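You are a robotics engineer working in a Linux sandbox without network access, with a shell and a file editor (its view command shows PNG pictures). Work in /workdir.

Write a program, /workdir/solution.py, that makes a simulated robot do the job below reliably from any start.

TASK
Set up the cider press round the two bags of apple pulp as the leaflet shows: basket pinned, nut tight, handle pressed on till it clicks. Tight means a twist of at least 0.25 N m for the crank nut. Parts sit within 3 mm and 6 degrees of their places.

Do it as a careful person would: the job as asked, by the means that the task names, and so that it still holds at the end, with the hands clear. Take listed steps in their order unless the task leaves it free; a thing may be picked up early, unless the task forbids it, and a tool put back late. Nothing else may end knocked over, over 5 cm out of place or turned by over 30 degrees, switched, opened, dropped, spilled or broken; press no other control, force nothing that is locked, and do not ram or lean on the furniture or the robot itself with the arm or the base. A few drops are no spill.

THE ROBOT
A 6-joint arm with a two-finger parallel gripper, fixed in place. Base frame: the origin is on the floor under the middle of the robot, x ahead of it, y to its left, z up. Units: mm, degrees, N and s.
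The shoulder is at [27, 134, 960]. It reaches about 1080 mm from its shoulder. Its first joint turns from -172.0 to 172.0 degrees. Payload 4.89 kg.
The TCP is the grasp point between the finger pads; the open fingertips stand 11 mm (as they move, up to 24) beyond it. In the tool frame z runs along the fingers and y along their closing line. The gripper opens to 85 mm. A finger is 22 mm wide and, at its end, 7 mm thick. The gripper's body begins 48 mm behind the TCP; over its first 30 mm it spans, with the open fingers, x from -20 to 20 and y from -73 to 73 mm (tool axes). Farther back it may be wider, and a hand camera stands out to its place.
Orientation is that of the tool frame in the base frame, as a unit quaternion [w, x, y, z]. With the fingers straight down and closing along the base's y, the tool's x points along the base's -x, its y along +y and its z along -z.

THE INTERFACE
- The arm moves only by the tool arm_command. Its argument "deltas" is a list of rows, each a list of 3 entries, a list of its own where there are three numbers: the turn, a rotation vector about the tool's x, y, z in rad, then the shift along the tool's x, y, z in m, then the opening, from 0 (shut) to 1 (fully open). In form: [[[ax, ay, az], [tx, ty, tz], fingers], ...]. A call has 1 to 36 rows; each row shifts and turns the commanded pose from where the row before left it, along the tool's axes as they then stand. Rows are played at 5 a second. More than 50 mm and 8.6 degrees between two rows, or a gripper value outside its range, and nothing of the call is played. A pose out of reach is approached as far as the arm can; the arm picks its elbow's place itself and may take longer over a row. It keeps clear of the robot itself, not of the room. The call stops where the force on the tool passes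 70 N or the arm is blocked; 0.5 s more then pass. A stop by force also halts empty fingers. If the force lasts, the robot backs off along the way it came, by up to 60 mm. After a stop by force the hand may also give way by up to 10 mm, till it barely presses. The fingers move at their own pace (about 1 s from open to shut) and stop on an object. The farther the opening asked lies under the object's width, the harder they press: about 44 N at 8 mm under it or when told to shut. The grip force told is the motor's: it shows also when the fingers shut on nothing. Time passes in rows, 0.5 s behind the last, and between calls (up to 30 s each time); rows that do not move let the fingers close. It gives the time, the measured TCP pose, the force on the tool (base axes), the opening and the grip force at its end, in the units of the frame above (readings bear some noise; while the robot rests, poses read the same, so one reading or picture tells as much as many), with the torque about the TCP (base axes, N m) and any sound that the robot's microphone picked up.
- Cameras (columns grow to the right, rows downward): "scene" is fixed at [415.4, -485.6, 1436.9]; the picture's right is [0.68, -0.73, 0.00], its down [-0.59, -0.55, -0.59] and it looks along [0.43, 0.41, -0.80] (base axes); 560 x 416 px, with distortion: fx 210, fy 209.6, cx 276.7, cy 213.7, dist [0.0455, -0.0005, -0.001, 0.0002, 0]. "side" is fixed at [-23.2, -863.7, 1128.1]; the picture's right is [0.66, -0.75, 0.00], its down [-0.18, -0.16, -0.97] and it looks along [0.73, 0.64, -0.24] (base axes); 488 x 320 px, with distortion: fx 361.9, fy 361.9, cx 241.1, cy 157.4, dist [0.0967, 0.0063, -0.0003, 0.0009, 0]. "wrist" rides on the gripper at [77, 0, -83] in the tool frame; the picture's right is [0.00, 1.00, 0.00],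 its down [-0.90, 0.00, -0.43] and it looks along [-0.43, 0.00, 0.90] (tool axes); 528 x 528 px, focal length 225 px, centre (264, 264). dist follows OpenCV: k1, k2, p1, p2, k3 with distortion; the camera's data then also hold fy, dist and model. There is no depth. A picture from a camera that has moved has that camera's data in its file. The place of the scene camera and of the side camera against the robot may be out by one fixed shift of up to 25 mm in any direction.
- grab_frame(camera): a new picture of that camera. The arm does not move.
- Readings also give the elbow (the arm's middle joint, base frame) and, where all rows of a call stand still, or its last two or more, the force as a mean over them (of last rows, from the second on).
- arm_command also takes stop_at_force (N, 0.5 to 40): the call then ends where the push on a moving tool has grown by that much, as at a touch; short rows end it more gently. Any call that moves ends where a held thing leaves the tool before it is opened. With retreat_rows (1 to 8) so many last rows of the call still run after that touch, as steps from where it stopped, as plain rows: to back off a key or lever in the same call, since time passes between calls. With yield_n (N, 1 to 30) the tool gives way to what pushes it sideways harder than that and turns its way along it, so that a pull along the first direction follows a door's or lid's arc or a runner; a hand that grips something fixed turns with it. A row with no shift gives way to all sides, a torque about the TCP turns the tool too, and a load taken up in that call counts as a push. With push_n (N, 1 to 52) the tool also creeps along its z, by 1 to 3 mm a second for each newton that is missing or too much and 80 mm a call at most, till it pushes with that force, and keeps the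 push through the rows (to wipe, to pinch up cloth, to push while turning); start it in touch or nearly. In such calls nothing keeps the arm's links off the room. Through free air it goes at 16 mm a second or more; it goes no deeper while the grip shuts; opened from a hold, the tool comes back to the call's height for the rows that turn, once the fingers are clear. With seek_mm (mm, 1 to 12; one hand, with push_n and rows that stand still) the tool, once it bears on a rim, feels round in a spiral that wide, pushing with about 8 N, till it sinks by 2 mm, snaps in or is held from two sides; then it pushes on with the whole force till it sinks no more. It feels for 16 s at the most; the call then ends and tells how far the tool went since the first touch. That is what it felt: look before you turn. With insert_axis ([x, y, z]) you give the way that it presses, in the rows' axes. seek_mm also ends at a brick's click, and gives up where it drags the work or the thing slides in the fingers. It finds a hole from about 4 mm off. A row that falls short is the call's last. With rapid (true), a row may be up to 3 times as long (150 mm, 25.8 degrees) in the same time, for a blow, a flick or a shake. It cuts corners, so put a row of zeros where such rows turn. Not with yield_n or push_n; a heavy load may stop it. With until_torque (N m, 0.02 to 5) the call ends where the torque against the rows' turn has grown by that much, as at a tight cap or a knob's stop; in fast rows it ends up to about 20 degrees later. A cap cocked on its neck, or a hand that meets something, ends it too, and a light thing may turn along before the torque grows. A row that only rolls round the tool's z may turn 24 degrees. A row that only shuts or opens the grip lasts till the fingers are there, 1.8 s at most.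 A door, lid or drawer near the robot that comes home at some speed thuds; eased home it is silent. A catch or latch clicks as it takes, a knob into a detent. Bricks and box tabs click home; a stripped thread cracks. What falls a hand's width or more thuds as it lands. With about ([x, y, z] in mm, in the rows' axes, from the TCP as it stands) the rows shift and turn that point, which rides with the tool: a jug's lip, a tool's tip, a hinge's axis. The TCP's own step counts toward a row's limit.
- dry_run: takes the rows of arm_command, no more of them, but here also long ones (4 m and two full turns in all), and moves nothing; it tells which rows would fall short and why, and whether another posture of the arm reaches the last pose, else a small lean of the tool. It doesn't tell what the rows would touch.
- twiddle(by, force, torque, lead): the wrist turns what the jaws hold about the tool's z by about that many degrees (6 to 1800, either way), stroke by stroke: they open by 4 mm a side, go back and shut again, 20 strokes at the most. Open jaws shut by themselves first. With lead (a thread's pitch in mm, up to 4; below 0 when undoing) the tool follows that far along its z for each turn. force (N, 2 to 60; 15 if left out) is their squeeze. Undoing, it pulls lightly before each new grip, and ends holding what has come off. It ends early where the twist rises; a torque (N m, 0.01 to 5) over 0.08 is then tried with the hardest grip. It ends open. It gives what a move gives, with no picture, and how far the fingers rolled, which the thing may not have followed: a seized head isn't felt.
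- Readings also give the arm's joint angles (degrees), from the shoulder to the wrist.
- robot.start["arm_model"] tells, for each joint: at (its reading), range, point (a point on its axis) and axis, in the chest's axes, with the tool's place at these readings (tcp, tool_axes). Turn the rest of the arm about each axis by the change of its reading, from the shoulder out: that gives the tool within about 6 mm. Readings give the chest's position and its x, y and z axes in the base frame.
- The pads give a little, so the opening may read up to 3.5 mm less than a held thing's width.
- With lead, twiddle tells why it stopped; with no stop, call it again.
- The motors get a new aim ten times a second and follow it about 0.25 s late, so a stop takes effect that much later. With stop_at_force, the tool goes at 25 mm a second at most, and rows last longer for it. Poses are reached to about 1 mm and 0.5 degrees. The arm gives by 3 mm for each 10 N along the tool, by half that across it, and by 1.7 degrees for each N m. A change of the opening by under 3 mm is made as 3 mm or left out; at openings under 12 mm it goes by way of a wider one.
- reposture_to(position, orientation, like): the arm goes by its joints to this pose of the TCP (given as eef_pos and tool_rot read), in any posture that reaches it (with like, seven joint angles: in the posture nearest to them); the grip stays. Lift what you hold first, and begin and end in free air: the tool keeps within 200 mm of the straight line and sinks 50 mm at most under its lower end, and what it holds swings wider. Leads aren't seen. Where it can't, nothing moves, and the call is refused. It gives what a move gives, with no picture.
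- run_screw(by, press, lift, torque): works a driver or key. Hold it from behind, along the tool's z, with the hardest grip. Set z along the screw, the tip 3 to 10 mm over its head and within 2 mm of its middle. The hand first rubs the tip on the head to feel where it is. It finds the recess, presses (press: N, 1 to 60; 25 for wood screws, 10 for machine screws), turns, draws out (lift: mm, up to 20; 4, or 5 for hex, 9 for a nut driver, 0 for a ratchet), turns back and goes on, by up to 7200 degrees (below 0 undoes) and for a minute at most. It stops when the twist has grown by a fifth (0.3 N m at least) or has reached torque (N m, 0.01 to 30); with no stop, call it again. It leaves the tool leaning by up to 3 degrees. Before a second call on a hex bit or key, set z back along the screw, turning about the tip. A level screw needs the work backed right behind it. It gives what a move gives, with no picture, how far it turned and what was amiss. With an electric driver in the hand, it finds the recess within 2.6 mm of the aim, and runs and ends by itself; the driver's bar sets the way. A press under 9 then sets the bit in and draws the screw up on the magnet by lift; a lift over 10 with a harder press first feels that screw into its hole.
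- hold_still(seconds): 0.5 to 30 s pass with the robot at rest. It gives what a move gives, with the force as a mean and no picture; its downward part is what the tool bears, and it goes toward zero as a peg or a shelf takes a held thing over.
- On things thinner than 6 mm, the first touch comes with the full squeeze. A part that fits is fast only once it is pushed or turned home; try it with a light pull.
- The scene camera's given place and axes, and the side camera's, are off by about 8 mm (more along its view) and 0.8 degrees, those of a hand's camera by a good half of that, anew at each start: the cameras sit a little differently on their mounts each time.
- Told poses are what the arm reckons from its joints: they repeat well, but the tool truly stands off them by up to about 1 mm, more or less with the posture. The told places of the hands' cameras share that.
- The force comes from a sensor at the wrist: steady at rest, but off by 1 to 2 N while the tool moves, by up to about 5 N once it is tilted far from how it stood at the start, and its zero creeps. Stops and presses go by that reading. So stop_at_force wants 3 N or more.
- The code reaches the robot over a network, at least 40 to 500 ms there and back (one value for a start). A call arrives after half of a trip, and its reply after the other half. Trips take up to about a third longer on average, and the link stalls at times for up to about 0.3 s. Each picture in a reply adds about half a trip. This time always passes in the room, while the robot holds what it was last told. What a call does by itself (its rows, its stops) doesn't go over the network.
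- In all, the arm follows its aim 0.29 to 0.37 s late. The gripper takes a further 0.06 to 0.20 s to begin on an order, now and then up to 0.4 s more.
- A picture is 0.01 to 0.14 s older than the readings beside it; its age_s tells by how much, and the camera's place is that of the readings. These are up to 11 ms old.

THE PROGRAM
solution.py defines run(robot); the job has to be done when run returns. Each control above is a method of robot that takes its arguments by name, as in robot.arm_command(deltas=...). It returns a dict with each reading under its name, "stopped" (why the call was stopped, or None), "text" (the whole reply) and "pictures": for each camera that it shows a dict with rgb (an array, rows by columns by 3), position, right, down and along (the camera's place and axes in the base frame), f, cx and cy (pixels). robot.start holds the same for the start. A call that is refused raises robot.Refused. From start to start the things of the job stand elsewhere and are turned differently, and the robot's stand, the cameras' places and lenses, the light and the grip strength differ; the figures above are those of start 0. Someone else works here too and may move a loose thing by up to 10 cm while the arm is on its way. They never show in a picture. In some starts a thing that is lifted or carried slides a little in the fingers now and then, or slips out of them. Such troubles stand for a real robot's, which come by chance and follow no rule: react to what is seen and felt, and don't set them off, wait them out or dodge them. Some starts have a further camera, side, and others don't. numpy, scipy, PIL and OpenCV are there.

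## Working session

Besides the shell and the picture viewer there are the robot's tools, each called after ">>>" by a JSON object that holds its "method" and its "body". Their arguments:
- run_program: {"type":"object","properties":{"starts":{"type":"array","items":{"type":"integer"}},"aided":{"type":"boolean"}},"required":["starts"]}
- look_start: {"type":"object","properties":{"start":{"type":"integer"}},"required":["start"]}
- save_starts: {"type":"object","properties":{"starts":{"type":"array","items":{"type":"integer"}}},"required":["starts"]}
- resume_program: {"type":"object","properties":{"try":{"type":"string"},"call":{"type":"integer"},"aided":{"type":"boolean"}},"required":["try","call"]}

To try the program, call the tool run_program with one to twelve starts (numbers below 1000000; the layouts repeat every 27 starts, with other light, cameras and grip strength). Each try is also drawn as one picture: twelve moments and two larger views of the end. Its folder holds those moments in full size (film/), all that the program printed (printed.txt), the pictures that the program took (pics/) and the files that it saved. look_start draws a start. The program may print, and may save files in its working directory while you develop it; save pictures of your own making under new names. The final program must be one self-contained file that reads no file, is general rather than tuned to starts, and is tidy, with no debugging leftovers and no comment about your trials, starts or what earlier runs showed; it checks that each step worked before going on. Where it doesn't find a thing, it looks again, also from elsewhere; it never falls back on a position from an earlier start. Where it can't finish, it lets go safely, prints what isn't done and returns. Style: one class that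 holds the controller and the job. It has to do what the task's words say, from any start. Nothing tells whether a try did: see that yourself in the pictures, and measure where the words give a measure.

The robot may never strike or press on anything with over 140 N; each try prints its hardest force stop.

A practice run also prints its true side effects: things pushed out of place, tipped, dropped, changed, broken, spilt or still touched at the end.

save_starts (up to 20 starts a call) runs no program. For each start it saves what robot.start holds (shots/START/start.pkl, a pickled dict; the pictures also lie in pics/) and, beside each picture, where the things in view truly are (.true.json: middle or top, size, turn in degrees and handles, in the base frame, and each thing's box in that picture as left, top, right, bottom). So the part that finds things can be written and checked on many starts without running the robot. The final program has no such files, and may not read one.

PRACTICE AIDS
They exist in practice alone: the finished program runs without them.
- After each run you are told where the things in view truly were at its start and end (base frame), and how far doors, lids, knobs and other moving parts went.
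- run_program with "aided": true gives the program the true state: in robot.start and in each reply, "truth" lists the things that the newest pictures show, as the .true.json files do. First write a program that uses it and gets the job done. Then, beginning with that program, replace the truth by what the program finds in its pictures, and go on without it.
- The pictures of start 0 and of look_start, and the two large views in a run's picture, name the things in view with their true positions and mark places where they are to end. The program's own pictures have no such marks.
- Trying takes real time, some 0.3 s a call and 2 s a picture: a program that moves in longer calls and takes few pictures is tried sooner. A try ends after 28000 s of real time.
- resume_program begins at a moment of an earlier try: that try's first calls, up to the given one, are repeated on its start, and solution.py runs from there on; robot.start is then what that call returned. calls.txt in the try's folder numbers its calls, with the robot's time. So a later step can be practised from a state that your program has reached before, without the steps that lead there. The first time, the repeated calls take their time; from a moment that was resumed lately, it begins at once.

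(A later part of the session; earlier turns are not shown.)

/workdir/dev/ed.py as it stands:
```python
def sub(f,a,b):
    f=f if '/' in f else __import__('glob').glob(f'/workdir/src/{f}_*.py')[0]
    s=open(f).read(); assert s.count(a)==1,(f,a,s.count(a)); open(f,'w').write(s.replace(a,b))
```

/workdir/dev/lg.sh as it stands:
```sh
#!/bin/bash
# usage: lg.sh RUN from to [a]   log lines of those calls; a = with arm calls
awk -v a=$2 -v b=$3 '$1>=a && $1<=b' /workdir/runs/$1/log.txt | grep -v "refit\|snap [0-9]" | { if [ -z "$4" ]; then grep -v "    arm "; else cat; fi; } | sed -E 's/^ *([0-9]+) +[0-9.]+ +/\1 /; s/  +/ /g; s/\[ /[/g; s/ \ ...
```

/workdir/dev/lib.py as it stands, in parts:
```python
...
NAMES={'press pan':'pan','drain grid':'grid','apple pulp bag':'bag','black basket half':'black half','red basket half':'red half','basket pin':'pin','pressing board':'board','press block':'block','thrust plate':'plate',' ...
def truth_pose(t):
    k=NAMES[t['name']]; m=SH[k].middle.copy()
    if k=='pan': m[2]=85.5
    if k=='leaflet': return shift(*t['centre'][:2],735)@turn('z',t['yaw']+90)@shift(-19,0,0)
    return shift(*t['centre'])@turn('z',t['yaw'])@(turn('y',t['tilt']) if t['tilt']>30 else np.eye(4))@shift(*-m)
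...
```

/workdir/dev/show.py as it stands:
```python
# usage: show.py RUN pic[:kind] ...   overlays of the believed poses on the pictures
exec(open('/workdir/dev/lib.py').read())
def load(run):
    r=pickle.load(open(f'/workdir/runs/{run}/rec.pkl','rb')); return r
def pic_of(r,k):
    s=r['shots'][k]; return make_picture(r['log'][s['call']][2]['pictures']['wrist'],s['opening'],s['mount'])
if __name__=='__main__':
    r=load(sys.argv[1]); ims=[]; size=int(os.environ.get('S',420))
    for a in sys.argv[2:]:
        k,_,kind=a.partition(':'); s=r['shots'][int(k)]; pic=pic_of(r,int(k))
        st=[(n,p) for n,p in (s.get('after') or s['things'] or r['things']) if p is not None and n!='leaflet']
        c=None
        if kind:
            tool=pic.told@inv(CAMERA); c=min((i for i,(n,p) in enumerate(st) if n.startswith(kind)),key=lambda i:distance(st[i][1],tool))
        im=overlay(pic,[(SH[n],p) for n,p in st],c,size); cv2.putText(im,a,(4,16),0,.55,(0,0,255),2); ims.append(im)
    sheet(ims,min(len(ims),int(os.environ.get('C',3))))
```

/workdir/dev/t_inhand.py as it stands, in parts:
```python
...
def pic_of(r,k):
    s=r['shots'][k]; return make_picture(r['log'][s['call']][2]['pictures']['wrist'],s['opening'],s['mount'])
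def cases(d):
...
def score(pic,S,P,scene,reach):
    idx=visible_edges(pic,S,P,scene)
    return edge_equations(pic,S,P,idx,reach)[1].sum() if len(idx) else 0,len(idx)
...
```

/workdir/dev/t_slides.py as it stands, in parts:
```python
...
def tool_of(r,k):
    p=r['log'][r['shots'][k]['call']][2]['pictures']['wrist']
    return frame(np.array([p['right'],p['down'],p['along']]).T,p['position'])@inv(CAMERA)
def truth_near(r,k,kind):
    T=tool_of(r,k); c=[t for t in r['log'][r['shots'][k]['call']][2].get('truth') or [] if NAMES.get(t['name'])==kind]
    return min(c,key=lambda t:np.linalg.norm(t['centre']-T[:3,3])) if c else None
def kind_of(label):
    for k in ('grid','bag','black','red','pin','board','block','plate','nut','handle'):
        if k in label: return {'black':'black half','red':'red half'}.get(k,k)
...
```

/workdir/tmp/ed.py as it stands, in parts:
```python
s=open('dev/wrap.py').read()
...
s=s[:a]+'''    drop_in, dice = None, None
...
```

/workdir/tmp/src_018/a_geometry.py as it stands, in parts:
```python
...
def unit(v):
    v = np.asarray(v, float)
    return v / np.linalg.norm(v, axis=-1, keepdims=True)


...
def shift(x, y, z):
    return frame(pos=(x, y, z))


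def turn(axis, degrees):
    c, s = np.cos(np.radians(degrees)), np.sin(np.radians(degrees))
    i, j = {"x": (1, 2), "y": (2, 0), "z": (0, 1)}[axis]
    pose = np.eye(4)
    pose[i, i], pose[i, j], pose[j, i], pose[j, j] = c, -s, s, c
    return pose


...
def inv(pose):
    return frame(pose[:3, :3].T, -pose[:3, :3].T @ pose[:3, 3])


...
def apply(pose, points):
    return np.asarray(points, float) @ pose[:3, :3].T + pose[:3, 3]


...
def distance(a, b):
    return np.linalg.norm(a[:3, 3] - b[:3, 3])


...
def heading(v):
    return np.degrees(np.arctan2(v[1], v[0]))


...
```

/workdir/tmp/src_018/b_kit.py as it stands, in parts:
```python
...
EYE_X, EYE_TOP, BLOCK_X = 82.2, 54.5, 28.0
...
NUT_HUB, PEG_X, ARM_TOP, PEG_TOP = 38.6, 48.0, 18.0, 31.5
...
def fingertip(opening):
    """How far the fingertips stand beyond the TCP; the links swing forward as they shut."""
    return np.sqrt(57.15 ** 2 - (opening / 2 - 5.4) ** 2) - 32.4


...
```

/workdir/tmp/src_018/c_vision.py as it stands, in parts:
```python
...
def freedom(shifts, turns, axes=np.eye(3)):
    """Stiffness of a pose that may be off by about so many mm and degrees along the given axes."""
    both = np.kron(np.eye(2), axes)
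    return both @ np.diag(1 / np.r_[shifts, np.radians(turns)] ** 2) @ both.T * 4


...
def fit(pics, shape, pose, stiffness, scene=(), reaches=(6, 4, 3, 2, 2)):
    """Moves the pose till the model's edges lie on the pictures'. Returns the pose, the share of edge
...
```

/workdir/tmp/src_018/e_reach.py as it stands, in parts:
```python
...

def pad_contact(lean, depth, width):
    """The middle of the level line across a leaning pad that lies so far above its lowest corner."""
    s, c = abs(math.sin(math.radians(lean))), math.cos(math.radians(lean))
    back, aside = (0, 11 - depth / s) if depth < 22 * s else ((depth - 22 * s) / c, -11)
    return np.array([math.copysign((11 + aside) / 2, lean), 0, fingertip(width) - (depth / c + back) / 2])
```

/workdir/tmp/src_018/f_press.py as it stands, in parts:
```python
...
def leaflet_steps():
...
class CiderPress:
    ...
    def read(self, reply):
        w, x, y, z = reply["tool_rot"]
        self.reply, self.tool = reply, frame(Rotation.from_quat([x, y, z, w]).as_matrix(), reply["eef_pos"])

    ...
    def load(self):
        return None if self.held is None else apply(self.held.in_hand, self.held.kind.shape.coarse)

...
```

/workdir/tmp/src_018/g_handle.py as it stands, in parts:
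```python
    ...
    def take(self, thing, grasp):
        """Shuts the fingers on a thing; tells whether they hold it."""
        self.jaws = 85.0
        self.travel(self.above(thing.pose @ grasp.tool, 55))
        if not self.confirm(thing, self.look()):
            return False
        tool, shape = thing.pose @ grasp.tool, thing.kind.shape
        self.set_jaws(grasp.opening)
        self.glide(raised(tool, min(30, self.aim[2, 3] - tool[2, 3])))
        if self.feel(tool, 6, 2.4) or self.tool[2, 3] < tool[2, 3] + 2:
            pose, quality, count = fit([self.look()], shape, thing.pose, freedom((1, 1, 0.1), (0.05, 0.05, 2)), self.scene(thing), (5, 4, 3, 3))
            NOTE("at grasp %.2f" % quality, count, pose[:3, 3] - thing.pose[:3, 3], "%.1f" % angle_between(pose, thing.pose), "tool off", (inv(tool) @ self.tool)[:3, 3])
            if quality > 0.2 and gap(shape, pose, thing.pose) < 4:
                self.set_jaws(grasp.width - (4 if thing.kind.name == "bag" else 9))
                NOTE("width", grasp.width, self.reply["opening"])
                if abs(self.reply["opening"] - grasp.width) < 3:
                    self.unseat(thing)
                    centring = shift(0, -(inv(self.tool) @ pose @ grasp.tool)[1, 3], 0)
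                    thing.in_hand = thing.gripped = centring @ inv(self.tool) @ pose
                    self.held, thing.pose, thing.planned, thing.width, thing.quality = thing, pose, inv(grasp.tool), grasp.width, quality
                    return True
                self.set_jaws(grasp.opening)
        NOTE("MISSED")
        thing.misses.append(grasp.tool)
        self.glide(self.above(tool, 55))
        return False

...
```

```bash
cd /workdir; python3 - <<'P'
exec(open('dev/ed.py').read())
sub('g','''                    centring = shift(0, -(inv(self.tool) @ pose @ grasp.tool)[1, 3], 0)
                    thing.in_hand = thing.gripped = centring @ inv(self.tool) @ pose
''','''                    thing.in_hand = thing.gripped = squared(inv(self.tool) @ pose @ grasp.tool) @ inv(grasp.tool)
''')
sub('e','''def pad_contact(''','''def squared(offset):
    """What is left of a thing's offset in the tool's frame once the pads have centred and squared it."""
    return shift(offset[0, 3], 0, offset[2, 3]) @ turn("y", heading(offset[[2, 0], 2]))


def pad_contact(''')
P
cat > dev/t_regard.py <<'E'
# replays regard on recorded pictures; usage: t_regard.py OUT runs...
import sys; args=sys.argv[1:]; sys.argv=['x','lib']
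exec(open('/workdir/dev/t_inhand.py').read())
out=[]
def cand(pic,S,before,scene,T,width,pads):
    axes=T[:3,:3]; sight=np.r_[unit(apply(before,S.middle)-pic.pose[:3,3]),0,0,0]; D=180*np.outer(sight,sight)
    F=lambda a,b:freedom(a,b,axes); R5=(5,3,3,2,2); R12=(12,9,6,4,3,2,2)
    c={'same':(before,*(lambda s:(s[0]/max(s[1],1),s[1]))(score(pic,S,before,scene,2)))}
    c['old']=fit([pic],S,before,F((1,.4,1),(.7,1,.7)),scene,R5)
    c['deep']=fit([pic],S,before,F((1,.4,1),(.7,1,.7))+D,scene,R5)
    c['slim']=fit([pic],S,before,F((1.5,.4,1.5),(.3,.3,.3))+D,scene,R5)
    c['slimw']=fit([pic],S,before,F((1.5,.4,1.5),(.3,.3,.3))+D,scene,R12)
    c['wide']=fit([pic],S,before,F((2,.5,2),(1.5,4,1.5)),scene,R12)
    c['wided']=fit([pic],S,before,F((2,.5,2),(1.5,4,1.5))+D/6,scene,R12)
    return c
for d in args[1:]:
    for r,kind,k0,g,seq in cases('/workdir/runs/'+d):
        S=SH[kind]; T0=tool_of(r,k0); st=r['shots'][k0].get('after') or r['shots'][k0]['things']
        P0=T0@g; scene=[(SH[n],p) for n,p in st if p is not None and distance(p,P0)>1e-6]
        P1,q0,_=fit([pic_of(r,k0)],S,P0,freedom((1,1,.1),(.05,.05,2)),scene,(5,4,3,3))
        off=inv(T0)@P1@inv(g)
        # the planned grasp is centred: take the centring from the first recorded in-hand pose
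        g1=shift(off[0,3],0,off[2,3])@g
        for c in seq[:3]:
            pic=pic_of(r,c['k']); T=c['T']; before=T@g1
            before=fit([pic],S,before,freedom((.02,1,.02),(.05,.05,.05),T[:3,:3]),c['scene'],(5,3,3))[0]
            pads=T@shift(0,0,fingertip(c['width'])-6); o={}
            for name,(P,q,n) in cand(pic,S,before,c['scene'],T,c['width'],pads).items():
                ch=inv(pads)@P@inv(before)@pads
                o[name]=dict(q=q,n=n,move=ch[:3,3],rot=np.degrees(Rotation.from_matrix(ch[:3,:3]).as_rotvec()),err=apply(P,S.middle)-c['truth']['centre'],terr=np.degrees(np.arccos(min(1,P[2,2])))-c['truth']['tilt'],T=T)
            out.append(dict(run=d,kind=kind,k=c['k'],dp=c['dp'],dt=c['dt'],q0=q0,fits=o))
pickle.dump(out,open(args[0],'wb'))
E
export OMP_NUM_THREADS=1; (time python3 dev/t_regard.py tmp/rg1.pkl 018_start{42,43,46,47,48,50} 016_start{44,45,49}) 2>&1 | tail -5 & (python3 dev/t_regard.py tmp/rg2.pkl 018_start{54,56,57,58,59,61} 016_start{55,57,61}) 2>&1 | tail -5; wait
```

```text
real	0m29.983s
user	0m29.003s
sys	0m0.669s
```

```bash
cd /workdir; cat > dev/t_rg2.py <<'E'
import pickle,numpy as np
np.set_printoptions(precision=1,suppress=True,linewidth=170)
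D=pickle.load(open('tmp/rg1.pkl','rb'))+pickle.load(open('tmp/rg2.pkl','rb'))
real=lambda c:np.linalg.norm(c['dp'][[0,2]])>2.1 or abs(c['dt'])>3.5
for kind in ('grid','bag','black half','red half','pin','board','block','plate','nut','handle'):
    for flag in (0,1):
        C=[c for c in D if c['kind']==kind and real(c)==flag]
        if not C: continue
        s='%-10s %s n=%3d '%(kind,'SLID' if flag else 'firm',len(C))
        for n in ('same','old','deep','slim','slimw','wide','wided'):
            e=np.array([np.linalg.norm(c['fits'][n]['err'][:2]) for c in C]); t=np.array([abs(c['fits'][n]['terr']) for c in C])
            s+='| %s %.2f %.1f t%.0f '%(n,np.sqrt(np.mean(e**2)),e.max(),t.max())
        print(s)
E
python3 dev/t_rg2.py
```

```text
grid       firm n= 38 | same 0.83 1.8 t1 | old 0.79 1.8 t1 | deep 0.82 1.8 t1 | slim 0.82 1.8 t1 | slimw 0.82 1.8 t1 | wide 0.79 1.8 t1 | wided 0.80 1.8 t1 
grid       SLID n=  2 | same 0.61 0.8 t0 | old 0.66 0.8 t1 | deep 0.70 0.9 t2 | slim 0.61 0.6 t0 | slimw 1.11 1.5 t1 | wide 0.64 0.7 t1 | wided 0.64 0.7 t3 
bag        firm n=104 | same 0.98 2.0 t3 | old 0.98 1.9 t3 | deep 0.97 1.9 t3 | slim 0.96 2.0 t3 | slimw 0.96 2.0 t3 | wide 1.06 3.1 t2 | wided 1.01 2.0 t2 
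bag        SLID n= 10 | same 1.54 2.2 t7 | old 1.42 1.7 t8 | deep 1.41 1.7 t8 | slim 1.45 1.7 t8 | slimw 1.50 2.1 t8 | wide 1.51 2.9 t3 | wided 1.37 1.7 t5 
black half firm n= 48 | same 0.89 1.6 t1 | old 0.90 1.6 t1 | deep 0.88 1.6 t1 | slim 0.90 1.5 t1 | slimw 0.90 1.5 t1 | wide 0.93 1.6 t1 | wided 0.89 1.6 t1 
black half SLID n=  7 | same 4.30 6.0 t6 | old 3.84 5.5 t6 | deep 4.10 5.8 t6 | slim 4.22 6.0 t6 | slimw 3.94 5.9 t6 | wide 1.97 2.6 t4 | wided 3.37 5.2 t5 
red half   firm n= 55 | same 0.95 1.8 t1 | old 0.89 1.8 t1 | deep 0.87 1.8 t1 | slim 0.90 1.9 t1 | slimw 0.90 1.8 t1 | wide 0.88 1.8 t1 | wided 0.85 1.8 t1 
pin        firm n=130 | same 1.06 3.9 t2 | old 1.05 3.7 t2 | deep 1.04 3.7 t2 | slim 1.04 3.7 t2 | slimw 1.00 3.3 t2 | wide 1.08 3.1 t3 | wided 1.00 3.1 t3 
board      firm n= 95 | same 0.94 1.9 t4 | old 0.93 1.9 t3 | deep 0.91 1.9 t3 | slim 0.91 1.9 t4 | slimw 0.91 1.9 t4 | wide 0.96 2.3 t5 | wided 0.94 2.1 t6 
board      SLID n=  1 | same 0.49 0.5 t5 | old 0.42 0.4 t3 | deep 0.91 0.9 t3 | slim 0.94 0.9 t5 | slimw 1.07 1.1 t5 | wide 0.37 0.4 t1 | wided 0.87 0.9 t0 
block      firm n= 90 | same 0.89 1.7 t1 | old 0.91 1.6 t1 | deep 0.89 1.6 t1 | slim 0.90 1.6 t1 | slimw 0.89 1.6 t1 | wide 0.99 1.8 t3 | wided 0.88 1.6 t2 
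plate      firm n= 36 | same 0.94 1.7 t1 | old 1.01 1.7 t1 | deep 0.94 1.9 t1 | slim 0.93 1.9 t1 | slimw 0.93 1.9 t1 | wide 1.03 1.8 t1 | wided 0.95 1.8 t1 
plate      SLID n=  1 | same 2.28 2.3 t9 | old 1.88 1.9 t9 | deep 1.99 2.0 t9 | slim 2.01 2.0 t9 | slimw 1.98 2.0 t9 | wide 0.99 1.0 t1 | wided 1.47 1.5 t2 
nut        firm n= 55 | same 1.36 3.3 t1 | old 1.38 3.2 t1 | deep 1.37 3.3 t1 | slim 1.37 3.3 t1 | slimw 1.37 3.3 t1 | wide 1.40 3.1 t1 | wided 1.37 3.3 t1 
nut        SLID n=  2 | same 0.95 1.0 t2 | old 1.28 1.4 t2 | deep 1.20 1.3 t2 | slim 1.18 1.3 t2 | slimw 2.53 2.9 t2 | wide 1.66 1.7 t2 | wided 2.27 2.8 t2 
handle     firm n= 42 | same 1.19 2.6 t3 | old 1.12 2.6 t3 | deep 1.14 2.6 t3 | slim 1.14 2.6 t3 | slimw 1.17 2.7 t3 | wide 1.13 2.6 t3 | wided 1.15 2.7 t3 
```

```bash
cd /workdir; cat >> dev/t_rg2.py <<'E'
print()
for c in D:
    f=c['fits']
    if c['kind'] in('pin','handle','nut') and np.linalg.norm(f['slim']['err'][:2])>2.0:
        print(c['run'][-10:],c['kind'],c['k'],'dp',c['dp'],'dt %.0f'%c['dt'],'q0 %.2f'%c['q0'],*['%s %.2f %s'%(n,f[n]['q'],f[n]['err']) for n in('same','slim','slimw')],'lean %.0f'%np.degrees(np.arccos(-f['same']['T'][2,2])))
E
python3 dev/t_rg2.py | tail -n +17
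```

```text
18_start42 handle 121 dp [ 0.6  1.1 -0.1] dt 0 q0 0.59 same 0.42 [ 0.7 -1.9 -0.3] slim 0.55 [ 0.7 -2.   0.1] slimw 0.56 [ 0.7 -2.   0.1] lean 35
18_start48 pin 53 dp [-0.8 -0.3  0.6] dt 0 q0 0.39 same 0.30 [ 1.  -3.8 -0.4] slim 0.35 [ 0.9 -3.6 -0.4] slimw 0.33 [ 0.6 -2.7 -0.7] lean 50
16_start44 nut 90 dp [-0.9  1.5  0.4] dt -1 q0 0.65 same 0.42 [2.5 0.1 0.6] slim 0.55 [2.5 0.2 0.4] slimw 0.56 [2.5 0.2 0.4] lean 35
16_start44 nut 91 dp [-0.2  1.6  0. ] dt -1 q0 0.65 same 0.41 [ 3.1 -1.2  0.6] slim 0.52 [ 3.1 -1.   0.4] slimw 0.52 [ 3.1 -1.   0.4] lean 36
16_start49 handle 104 dp [-1.4  2.3 -0.1] dt 0 q0 0.63 same 0.30 [-0.4 -2.3 -1.3] slim 0.32 [-0.4 -2.3 -1.4] slimw 0.23 [-0.1 -2.6 -0.3] lean 30
16_start49 handle 105 dp [-1.9  2.1  0.8] dt -0 q0 0.63 same 0.29 [-2.3  0.3 -0.6] slim 0.28 [-2.3 -0.3 -0.8] slimw 0.35 [-2.1 -1.2 -1.1] lean 55
18_start57 pin 73 dp [-0.3 -0.   0.1] dt -0 q0 0.47 same 0.31 [ 0.  2. -1.] slim 0.33 [-0.   2.1 -0.9] slimw 0.32 [ 0.1  1.6 -1.1] lean 50
18_start57 handle 117 dp [-0.7 -0.5  0.9] dt -0 q0 0.61 same 0.63 [ 1.5  2.2 -0.5] slim 0.67 [ 1.4  2.1 -0.6] slimw 0.19 [ 1.6  2.2 -0.1] lean 35
18_start58 handle 154 dp [-0.5  0.  -0. ] dt -0 q0 0.69 same 0.52 [ 2.   1.  -0.9] slim 0.55 [ 2.   1.  -0.8] slimw 0.55 [ 2.   1.  -0.8] lean 35
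18_start59 nut 121 dp [ 1.  -0.3 -0.5] dt -0 q0 0.67 same 0.53 [-1.5 -2.2  1.3] slim 0.56 [-1.5 -2.1  1.2] slimw 0.56 [-1.5 -2.1  1.2] lean 30
18_start59 nut 122 dp [ 1.2 -0.9 -1.5] dt -1 q0 0.67 same 0.45 [ 1.5 -3.   0.6] slim 0.47 [ 1.4 -3.   0.5] slimw 0.47 [ 1.4 -3.   0.5] lean 31
16_start55 pin 55 dp [ 1.4 -1.5 -0.2] dt -0 q0 0.46 same 0.31 [-3.3 -0.9 -2.7] slim 0.31 [-3.3 -0.9 -2.7] slimw 0.31 [-3.1 -0.9 -2.8] lean 60
16_start55 nut 100 dp [-0.2 -0.1 -0.1] dt 0 q0 0.61 same 0.53 [ 2.2 -0.9  0.3] slim 0.55 [ 2.3 -0.8  0.3] slimw 0.55 [ 2.3 -0.8  0.3] lean 30
16_start55 nut 101 dp [-0.5  0.9 -0.2] dt 0 q0 0.61 same 0.56 [ 2.4 -0.4  0.1] slim 0.57 [ 2.4 -0.4  0.1] slimw 0.57 [ 2.5 -0.4  0.1] lean 30
```

```bash
cd /workdir; cat > dev/t_mates.py <<'E'
import sys; args=sys.argv[1:]; sys.argv=['x','lib']
exec(open('/workdir/dev/t_inhand.py').read())
for d in sorted(glob.glob('runs/'+args[0]+'*')):
    r=pickle.load(open(d+'/rec.pkl','rb')); label=None; k=None; line=[]
    for l in open(d+'/log.txt'):
        m=re.match(r' *(\d+) +[\d.]+ +(.*)',l)
        if not m: continue
        t=m[2]
        if t.startswith('====='):
            if line: print(d[-2:],label,' '.join(line[:1]+line[1:][-2:]))
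            label=t[6:].split(' cost')[0]; line=[]
        if t.startswith('pic'): k=int(t.split()[1])
        if t.startswith('lowered') and kind_of(label) in ('pin','handle'):
            a=re.findall(r'\[(.*?)\]',t); off=np.array(a[0].split(),float); e=np.array(a[1].split(),float)
            st=r['shots'][k].get('after') or r['shots'][k]['things']; T=tool_of(r,k); pan=st[0][1]
            if distance(T,pan)>200: continue
            pic=pic_of(r,k); sh=[]
            for j,(n,P) in enumerate(st):
                if n in (('nut',) if 'handle' in label else ('black half','red half')):
                    scene=[(SH[a],p) for i,(a,p) in enumerate(st) if i!=j and p is not None]
                    Q,q,c=fit([pic],SH[n],P,freedom((.7,.7,.1),(.05,.05,1)),scene,(4,3,2,2))
                    pts=[(PEG_X,0,0)] if n=='nut' else [(-EYE_X,0,0),(EYE_X,0,0)]
                    i=np.argmin(np.linalg.norm(apply(P,pts)-T[:3,3],axis=1)); sh.append((apply(Q,pts)-apply(P,pts))[i,:2])
            line.append('%s aim(%.1f,%.1f) mate(%.1f,%.1f) q%.2f n%d;'%('OK' if e[2]<5 else 'no',*(off+e[:2]),*np.mean(sh,0),q,c))
    if line: print(d[-2:],label,' '.join(line[:1]+line[1:][-2:]))
E
OMP_NUM_THREADS=1 python3 dev/t_mates.py 018 | sort -k2,3 -s
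```

```text
42 left pin no aim(-0.5,0.1) mate(-0.4,-0.5) q0.33 n339; no aim(-0.5,0.0) mate(-0.3,-0.3) q0.31 n331; no aim(-0.4,2.0) mate(-0.4,-0.2) q0.34 n326;
42 left pin OK aim(0.5,-0.1) mate(0.0,-1.1) q0.36 n442;
43 left pin OK aim(0.0,0.4) mate(0.3,-0.6) q0.62 n389;
46 left pin OK aim(-0.2,-1.3) mate(0.1,-0.5) q0.62 n389;
47 left pin OK aim(0.6,0.3) mate(0.4,-0.3) q0.47 n120;
47 left pin OK aim(-0.6,-0.5) mate(0.7,-0.8) q0.53 n312;
48 left pin OK aim(0.1,0.6) mate(1.3,0.1) q0.49 n365;
50 left pin OK aim(0.2,-1.4) mate(-0.7,-0.3) q0.36 n273; OK aim(-0.3,0.4) mate(0.7,-0.6) q0.37 n251; OK aim(-0.4,0.1) mate(0.1,0.2) q0.36 n249;
54 left pin OK aim(-0.2,-0.2) mate(-0.5,-0.2) q0.62 n440;
56 left pin OK aim(0.6,-0.2) mate(-0.3,-0.7) q0.57 n451;
57 left pin OK aim(0.4,-0.2) mate(0.5,-0.5) q0.52 n404;
58 left pin OK aim(0.8,-0.8) mate(1.3,-0.3) q0.38 n378;
59 left pin OK aim(0.3,-0.1) mate(-0.3,-0.3) q0.40 n393;
61 left pin OK aim(-0.4,0.3) mate(0.2,0.3) q0.61 n512;
42 right pin OK aim(-0.2,-0.9) mate(1.4,0.1) q0.34 n355;
43 right pin OK aim(0.4,0.5) mate(0.0,0.0) q0.00 n0;
43 right pin OK aim(-0.3,0.4) mate(0.8,1.7) q0.52 n465;
46 right pin OK aim(-0.1,0.2) mate(0.6,0.4) q0.52 n300;
47 right pin OK aim(-0.5,-0.7) mate(0.5,0.8) q0.40 n442;
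48 right pin OK aim(-1.1,-0.1) mate(-0.7,0.7) q0.30 n367;
50 right pin no aim(1.0,-0.9) mate(1.8,-0.1) q0.30 n419; no aim(-0.4,0.2) mate(1.2,0.1) q0.25 n355; no aim(1.4,-0.4) mate(0.7,0.3) q0.27 n368;
50 right pin no aim(0.1,1.1) mate(1.0,0.2) q0.39 n404; no aim(-1.8,1.8) mate(1.1,-0.5) q0.34 n326; OK aim(1.9,-1.1) mate(0.6,0.0) q0.35 n341;
54 right pin OK aim(0.0,0.2) mate(0.1,1.4) q0.63 n429;
56 right pin OK aim(-1.0,0.6) mate(1.3,0.6) q0.51 n318;
57 right pin OK aim(0.0,0.4) mate(0.5,1.3) q0.40 n383;
58 right pin OK aim(0.4,0.3) mate(-0.5,0.8) q0.44 n447;
59 right pin OK aim(0.2,0.1) mate(0.5,0.3) q0.34 n393; OK aim(-0.1,0.7) mate(0.5,-0.2) q0.24 n219;
61 right pin OK aim(-0.1,0.1) mate(1.0,-0.5) q0.66 n342;
```

```bash
cd /workdir; sed -i 's/if distance(T,pan)>200: continue/if np.linalg.norm(T[:2,3]-pan[:2,3])>130: continue/' dev/t_mates.py; OMP_NUM_THREADS=1 python3 dev/t_mates.py 01[68] | grep handle | sort -k2,3 -s; dev/lg.sh 018_start42 150 204 | grep -v "confirm\| pan 0\|width" | cut -c1-120
```

```text
44 crank handle OK aim(0.0,0.6) mate(-0.0,0.1) q0.49 n276;
45 crank handle OK aim(0.2,0.9) mate(0.1,-0.3) q0.64 n176;
47 crank handle OK aim(0.3,0.2) mate(-0.1,-0.1) q0.65 n187;
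49 crank handle OK aim(1.2,-0.2) mate(0.0,-0.2) q0.62 n171;
50 crank handle no aim(0.3,-0.2) mate(-0.5,-0.3) q0.35 n271; OK aim(-0.3,0.0) mate(-0.3,-0.2) q0.33 n249;
55 crank handle OK aim(0.2,0.4) mate(0.3,0.8) q0.54 n286;
42 crank handle OK aim(0.2,0.5) mate(0.2,-0.6) q0.29 n23;
43 crank handle no aim(0.0,-0.2) mate(-0.6,-0.0) q0.54 n288; OK aim(-0.2,0.2) mate(-0.7,0.0) q0.53 n278;
46 crank handle no aim(-0.6,0.3) mate(-0.7,-0.2) q0.58 n294; no aim(1.6,-0.1) mate(-0.8,-0.1) q0.58 n282; OK aim(-1.0,-0.7) mate(-0.5,-0.1) q0.55 n294;
47 crank handle OK aim(-1.0,0.7) mate(-0.1,-0.4) q0.63 n147;
48 crank handle OK aim(-0.5,0.1) mate(0.1,0.0) q0.49 n63;
50 crank handle OK aim(0.1,0.2) mate(-0.7,-0.3) q0.47 n289;
54 crank handle no aim(-0.3,0.3) mate(-1.1,0.6) q0.55 n294; OK aim(-0.7,0.4) mate(-1.2,0.4) q0.54 n276;
56 crank handle no aim(0.2,0.5) mate(-0.3,-0.6) q0.35 n279; no aim(-0.2,1.1) mate(-0.3,-1.0) q0.39 n272; OK aim(-0.8,-0.8) mate(-0.4,-0.8) q0.31 n274;
57 crank handle OK aim(0.0,0.3) mate(-0.2,0.0) q0.66 n181;
58 crank handle no aim(0.1,-0.7) mate(0.6,0.1) q0.51 n50; no aim(-1.5,1.2) mate(0.1,-0.2) q0.50 n58; OK aim(1.8,-1.9) mate(-0.0,-0.2) q0.37 n46;
59 crank handle OK aim(0.4,0.1) mate(0.1,0.4) q0.38 n275;
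61 crank handle no aim(-0.9,0.6) mate(0.4,0.3) q0.59 n275; OK aim(-0.2,0.1) mate(0.6,0.4) q0.60 n268;
152 at grasp 0.58 108 [0. 0.2 -0.] 0.2 tool off [-0.2 0.8 0.3] #48
155 in hand 0.47 (0.58; 0) 65 [0.2 -0. 0.2] [0. 0.2 -0.] #49
155 landing [0. 0. 3.] 0
157 in hand 0.61 (0.47; 1) 66 [-0.4 0.1 0.7] [-0.3 2.5 0.2] #50
159 lowered [0 0] [-0.5 0.1 20.8]
161 in hand 0.38 (0.61; 0) 66 [-0.1 0. -0.4] [-0. -0. 0.] #51
163 lowered [0 0] [0.4 0.4 21.6]
165 in hand 0.35 (0.38; 0) 64 [-0.2 0.1 -0.2] [-0.1 0.2 0.] #52
167 lowered [1.3 0.] [-0.6 -0.5 21.4]
169 in hand 0.42 (0.35; 0) 65 [-0.4 0.1 -0.5] [-0. 0.1 0.] #53
171 lowered [-1.3 0.] [0.8 0. 21.6]
173 in hand 0.40 (0.42; 1) 66 [-0.5 0. -0.6] [-0.2 2. 0.1] #54
175 lowered [0. 1.3] [-0.4 0.7 21.5]
177 in hand 0.41 (0.40; 1) 67 [-0.2 -0. 1.3] [0.1 18.5 -0.1] #55
178 landing [0. 0. 0.] 0
180 in hand 0.46 (0.41; 1) 68 [-6.5 -0.2 6.8] [0.1 -5.8 -0.1] #56
180 landing [0. 0. 0.] 0
182 in hand 0.53 (0.46; 0) 70 [-0.1 -0.3 -0.1] [0.1 0. -0.1] #57
184 lowered [0 0] [0.8 -0.4 -0.6]
188 audit
198 audited back bag 0.57 0.39 [-0.1 -0.9 0.3] 0.1
198 audited front bag 0.55 0.35 [0.4 1.8 0.5] 0.3
198 audited black basket half 0.48 0.84 [0.3 -1.2 -0.1] 0.2
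198 audited red basket half 0.50 1.19 [1.2 -0.5 -0.1] 0.1
198 ===== left pin cost 3.9 lean 35 w 14.8 [-20.6 -0. 41.3] False
200 relocate ['pin']
204 found [(0, array([-144.6, -231.3, 7.4]), array([-1., -0., 0.]))] #65
204 ===== left pin cost 3.9 lean 35 w 14.8 [-20.6 -0. 41.3] False
```

```bash
cd /workdir; cat > tmp/q.py <<'E'
import sys; sys.argv=['x','lib']
exec(open('/workdir/dev/t_inhand.py').read())
r=pickle.load(open('runs/018_start42/rec.pkl','rb'))
for k in (48,49,50,51,52,53,54,55):
    T=tool_of(r,k); st=r['shots'][k].get('after') or r['shots'][k]['things']
    t=truth_near(r,k,'pin'); h=truth_near(r,k,'red half'); P=min((p for n,p in st if n=='pin'),key=lambda p:distance(p,T))
    H=[p for n,p in st if n=='red half'][0]
    eye=lambda H:min(apply(H,[(-EYE_X,0,EYE_TOP),(EYE_X,0,EYE_TOP)]),key=lambda e:np.linalg.norm(e-T[:3,3]))
    print(k,'true',t['centre'],t['tilt'],t['yaw'],'bel',apply(P,SH['pin'].middle),'tip',P[:3,3],'tilt %.1f'%np.degrees(np.arccos(P[2,2])),'eye true',eye(truth_pose(h)) if h else None,'bel',eye(H),'lean %.0f'%np.degrees(np.arccos(-T[2,2])))
E
python3 tmp/q.py; S=330 C=3 python3 dev/show.py 018_start42 48:pin 50:pin 51:pin 52:pin 54:pin 55:pin
```

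```text
48 true [424.0, -355.0, 743.0] 90 103.0 bel [ 424.3  -354.36  741.95] tip [ 405.49 -359.52  741.95] tilt 90.0 eye true [ 541.66 -565.85  825.5 ] bel [ 541.94 -564.89  825.31] lean 55
49 true [424.0, -354.0, 758.0] 90 105.0 bel [ 424.22 -353.61  757.25] tip [ 405.4  -358.7   757.25] tilt 90.0 eye true [ 541.66 -565.85  825.5 ] bel [ 541.94 -564.89  825.31] lean 55
50 true [541.0, -563.0, 859.0] 1 -36.0 bel [ 540.38 -563.3   858.19] tip [ 540.89 -562.78  838.7 ] tilt 2.1 eye true [ 541.66 -565.85  825.5 ] bel [ 541.82 -564.32  825.31] lean 35
51 true [540.0, -561.0, 850.0] 1 -36.0 bel [ 540.17 -561.37  850.74] tip [ 539.63 -561.98  831.26] tilt 2.4 eye true [ 542.66 -565.85  825.5 ] bel [ 541.92 -564.05  825.31] lean 37
52 true [541.0, -561.0, 849.0] 3 -36.0 bel [ 541.34 -561.82  849.29] tip [ 541.33 -561.87  829.79] tilt 0.1 eye true [ 542.66 -565.85  825.5 ] bel [ 541.89 -563.95  825.31] lean 35
53 true [542.0, -561.0, 849.0] 5 -36.0 bel [ 542.21 -561.33  849.75] tip [ 542.22 -561.17  830.25] tilt 0.5 eye true [ 542.66 -564.85  825.5 ] bel [ 542.09 -563.81  825.31] lean 35
54 true [541.0, -560.0, 850.0] 6 -37.0 bel [ 540.29 -560.48  849.84] tip [ 540.8  -559.94  830.35] tilt 2.2 eye true [ 542.66 -564.85  825.5 ] bel [ 541.84 -563.96  825.31] lean 35
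55 true [540.0, -559.0, 850.0] 5 -36.0 bel [ 541.23 -557.8   847.23] tip [ 544.07 -553.03  828.54] tilt 16.5 eye true [ 542.66 -564.85  825.5 ] bel [ 541.71 -564.09  825.31] lean 37
```

View /workdir/tmp/s1.png

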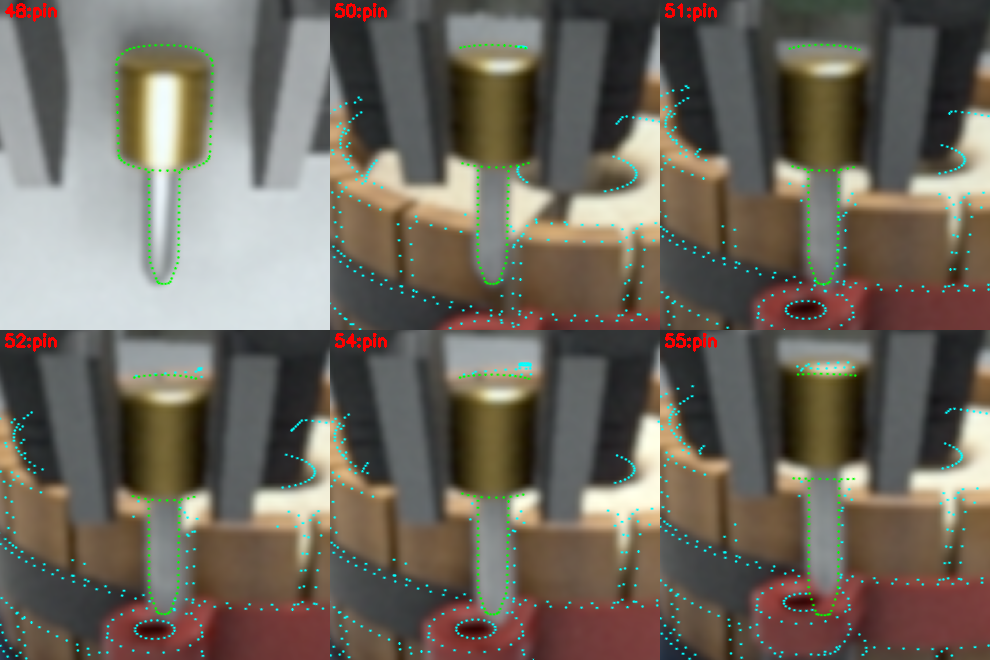

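```bash
cd /workdir; cat > dev/t_bias.py <<'E'
# true final errors against believed ones, by part
import sys; args=sys.argv[1:]; sys.argv=['x','lib']
exec(open('/workdir/dev/t_inhand.py').read())
steps=leaflet_steps()[:-2]; E={s.label:[] for s in steps}
for d in sorted(sum((glob.glob('runs/'+a+'*') for a in args),[])):
    r=pickle.load(open(d+'/rec.pkl','rb')); last={}
    if 'is set up' not in open(d+'/printed.txt').read(): continue
    for n,k,o in r['log']:
        T=o.get('truth') or []; pan=[t for t in T if t['name']=='press pan']
        if not pan: continue
        P=turn('z',pan[0]['yaw']); P[:3,3]=np.r_[pan[0]['centre'][:2],735]-apply(P,(0,-12.85,0))
        for t in T:
            for s in steps:
                if NAMES.get(t['name'])==s.kind:
                    m=SH[s.kind].middle; e=apply(inv(P),t['centre'])-apply(s.place,m)
                    if np.linalg.norm(e)<15: last[s.label]=e
    pan=r['things'][0][1]
    for s in steps:
        m=SH[s.kind].middle; b=min((apply(inv(pan)@p,m)-apply(s.place,m) for n,p in r['things'] if n==s.kind and p is not None),key=np.linalg.norm)
        if s.label in last: E[s.label].append(np.r_[last[s.label][:2],b[:2]])
for k,v in E.items():
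    v=np.array(v); print('%-18s n=%d true mean %s sd %s max %.1f | believed mean %s sd %s | diff sd %s'%(k,len(v),v[:,:2].mean(0).round(1),v[:,:2].std(0).round(1),np.linalg.norm(v[:,:2],axis=1).max(),v[:,2:].mean(0).round(1),v[:,2:].std(0).round(1),(v[:,:2]-v[:,2:]).std(0).round(1)))
E
OMP_NUM_THREADS=1 python3 dev/t_bias.py 016 018; python3 -c "
exec(open('/workdir/dev/lib.py').read())
for k in ('bag','board','black half','pan'): print(k,SH[k].middle,np.ptp(SH[k].vertices,axis=0))"
```

```text
drain grid         n=12 true mean [ 0.1 -0.3] sd [0.5 0.6] max 1.6 | believed mean [ 0.2 -0.1] sd [0.5 0.5] | diff sd [0.6 0.4]
back bag           n=12 true mean [-0.6  0.3] sd [1.1 1.4] max 2.9 | believed mean [-0.5  0.1] sd [1.  0.9] | diff sd [0.5 1.2]
front bag          n=12 true mean [-0.5 -0.9] sd [0.7 1. ] max 2.8 | believed mean [-0.4 -0.4] sd [0.5 1.1] | diff sd [0.5 0.5]
black basket half  n=12 true mean [-0.5 -0.4] sd [0.5 0.8] max 1.8 | believed mean [-0.3 -0.2] sd [0.5 0.5] | diff sd [0.4 0.3]
red basket half    n=12 true mean [-0.1 -0.3] sd [0.6 0.5] max 1.4 | believed mean [-0.   0.1] sd [0.5 0.3] | diff sd [0.4 0.3]
left pin           n=12 true mean [-0.  -0.7] sd [0.6 0.9] max 3.0 | believed mean [-0.3  0. ] sd [0.5 0.5] | diff sd [0.6 0.5]
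right pin          n=12 true mean [-0.2  0.2] sd [0.8 1.2] max 2.6 | believed mean [0.1 0.5] sd [0.5 1.1] | diff sd [0.5 0.8]
back board         n=12 true mean [-0.1 -0.5] sd [0.4 0.7] max 1.7 | believed mean [ 0.1 -0.5] sd [0.4 0.5] | diff sd [0.5 0.3]
front board        n=12 true mean [-0.  -0.9] sd [0.8 0.8] max 2.1 | believed mean [-0.  -0.2] sd [0.6 0.5] | diff sd [0.4 0.5]
left block         n=12 true mean [-0.1 -1.2] sd [0.6 0.9] max 2.5 | believed mean [ 0.3 -0.8] sd [0.5 0.8] | diff sd [0.5 0.4]
right block        n=12 true mean [ 0.1 -0.6] sd [0.7 1.1] max 2.6 | believed mean [-0.1 -0.5] sd [0.6 0.8] | diff sd [0.4 0.5]
thrust plate       n=12 true mean [-0.1 -0.3] sd [0.4 0.8] max 1.5 | believed mean [-0.1 -0.2] sd [0.5 0.5] | diff sd [0.3 0.4]
bag [ 0.   29.22 25.65] [112.98  55.16  51.3 ]
board [ 0.   30.   14.75] [115.93  56.    29.5 ]
black half [ 0.   30.75 35.  ] [181.6  78.7  70. ]
pan [  0.  -13.1 102. ] [186.53 212.8  138.  ]
```

```bash
cd /workdir; for d in runs/018_*; do echo -n "${d: -2}: "; grep -E "misfit (front|back) bag|push bag|audited (front|back) bag" $d/log.txt | sed -E 's/^ *[0-9]+ +[0-9.]+ //; s/  +/ /g; s/misfit //; s/ bag//; s/\[ /[/; s/ \]/]/; s/([0-9]\.[0-9])[0-9]+/\1/g; s/ 0\.[0-9] 0\.[0-9]( [0-9]+)? \[/[/; s/audited /A-/' | tr '\n' ';'; echo; done
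```

```text
42: back[-0.1 -1. 0.] 0.1;front[-0.5 12. 0.] 0.6;push 0.1;front[0.2 0.6 0.3] 0.2;A-back[-0.1 -0.9 0.3] 0.1;A-front[0.4 1.8 0.5] 0.3;
43: back[-1. 0.6 -0.] 1.0;front[0.7 11.7 0.1] 0.4;push 0.1;front[0.3 -0.9 0.2] 0.0;
46: back[-0.4 -3.3 -0.1] 0.0;back[-1.2 -1.2 -0.1] 0.6;front[0.2 13.1 -0.] 0.1;push 0.1;front[0.4 1. 0.1] 0.0;A-back[-1.5 -0.7 0.] 0.6;A-front[0.5 2.1 0.3] 0.2;
47: back[0.1 -0.3 0.1] 0.2;front[0.4 9.7 0.1] 0.3;push 0.1;front[0.6 -0. 0.3] 0.4;A-back[-0.2 1.4 0.2] 1.9;A-front[0.9 0.9 0.5] 0.2;
48: back[0.4 -1.4 0.] 0.5;front[1. 13.7 0.1] 0.3;push 0.1;front[-0.2 -0. 0.4] 0.2;
50: back[-1.5 -0.4 0.1] 0.4;front[1.8 10.2 0.2] 0.4;push 0.1;front[0.4 0.6 0.2] 0.1;A-back[-2. 1.1 0.3] 1.0;A-front[1.2 1.9 0.4] 0.4;
54: back[0.5 0.2 0.1] 0.6;front[-0.9 7.8 0.1] 0.2;push 0.1;front[0.7 -0.7 0.3] 0.8;
56: back[1.5 0.2 0.1] 0.6;front[-0.4 8.7 0.1] 0.2;push 0.1;front[-0.1 0.5 0.3] 0.2;
57: back[-0.2 0.2 -0.] 0.2;front[1.7 8.7 0.1] 0.2;push 0.1;front[0.6 -0.3 0.3] 0.9;
58: back[0.4 1.1 0.1] 0.2;front[1.5 12.1 0.1] 0.2;push 0.1;front[-0.1 -0.4 0.3] 0.2;A-back[-0.1 0.8 0.3] 0.3;A-front[0.5 0.6 0.5] 0.9;
59: back[-1.9 0.6 0.1] 0.2;front[0.4 11.4 0.] 0.3;push 0.1;front[-0.5 -1.1 0.4] 0.3;
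61: back[-1.1 -0.9 0.] 0.5;front[0.3 9.3 0.] 0.3;push 0.6;front[0.3 -0.1 0.2] 0.2;
```

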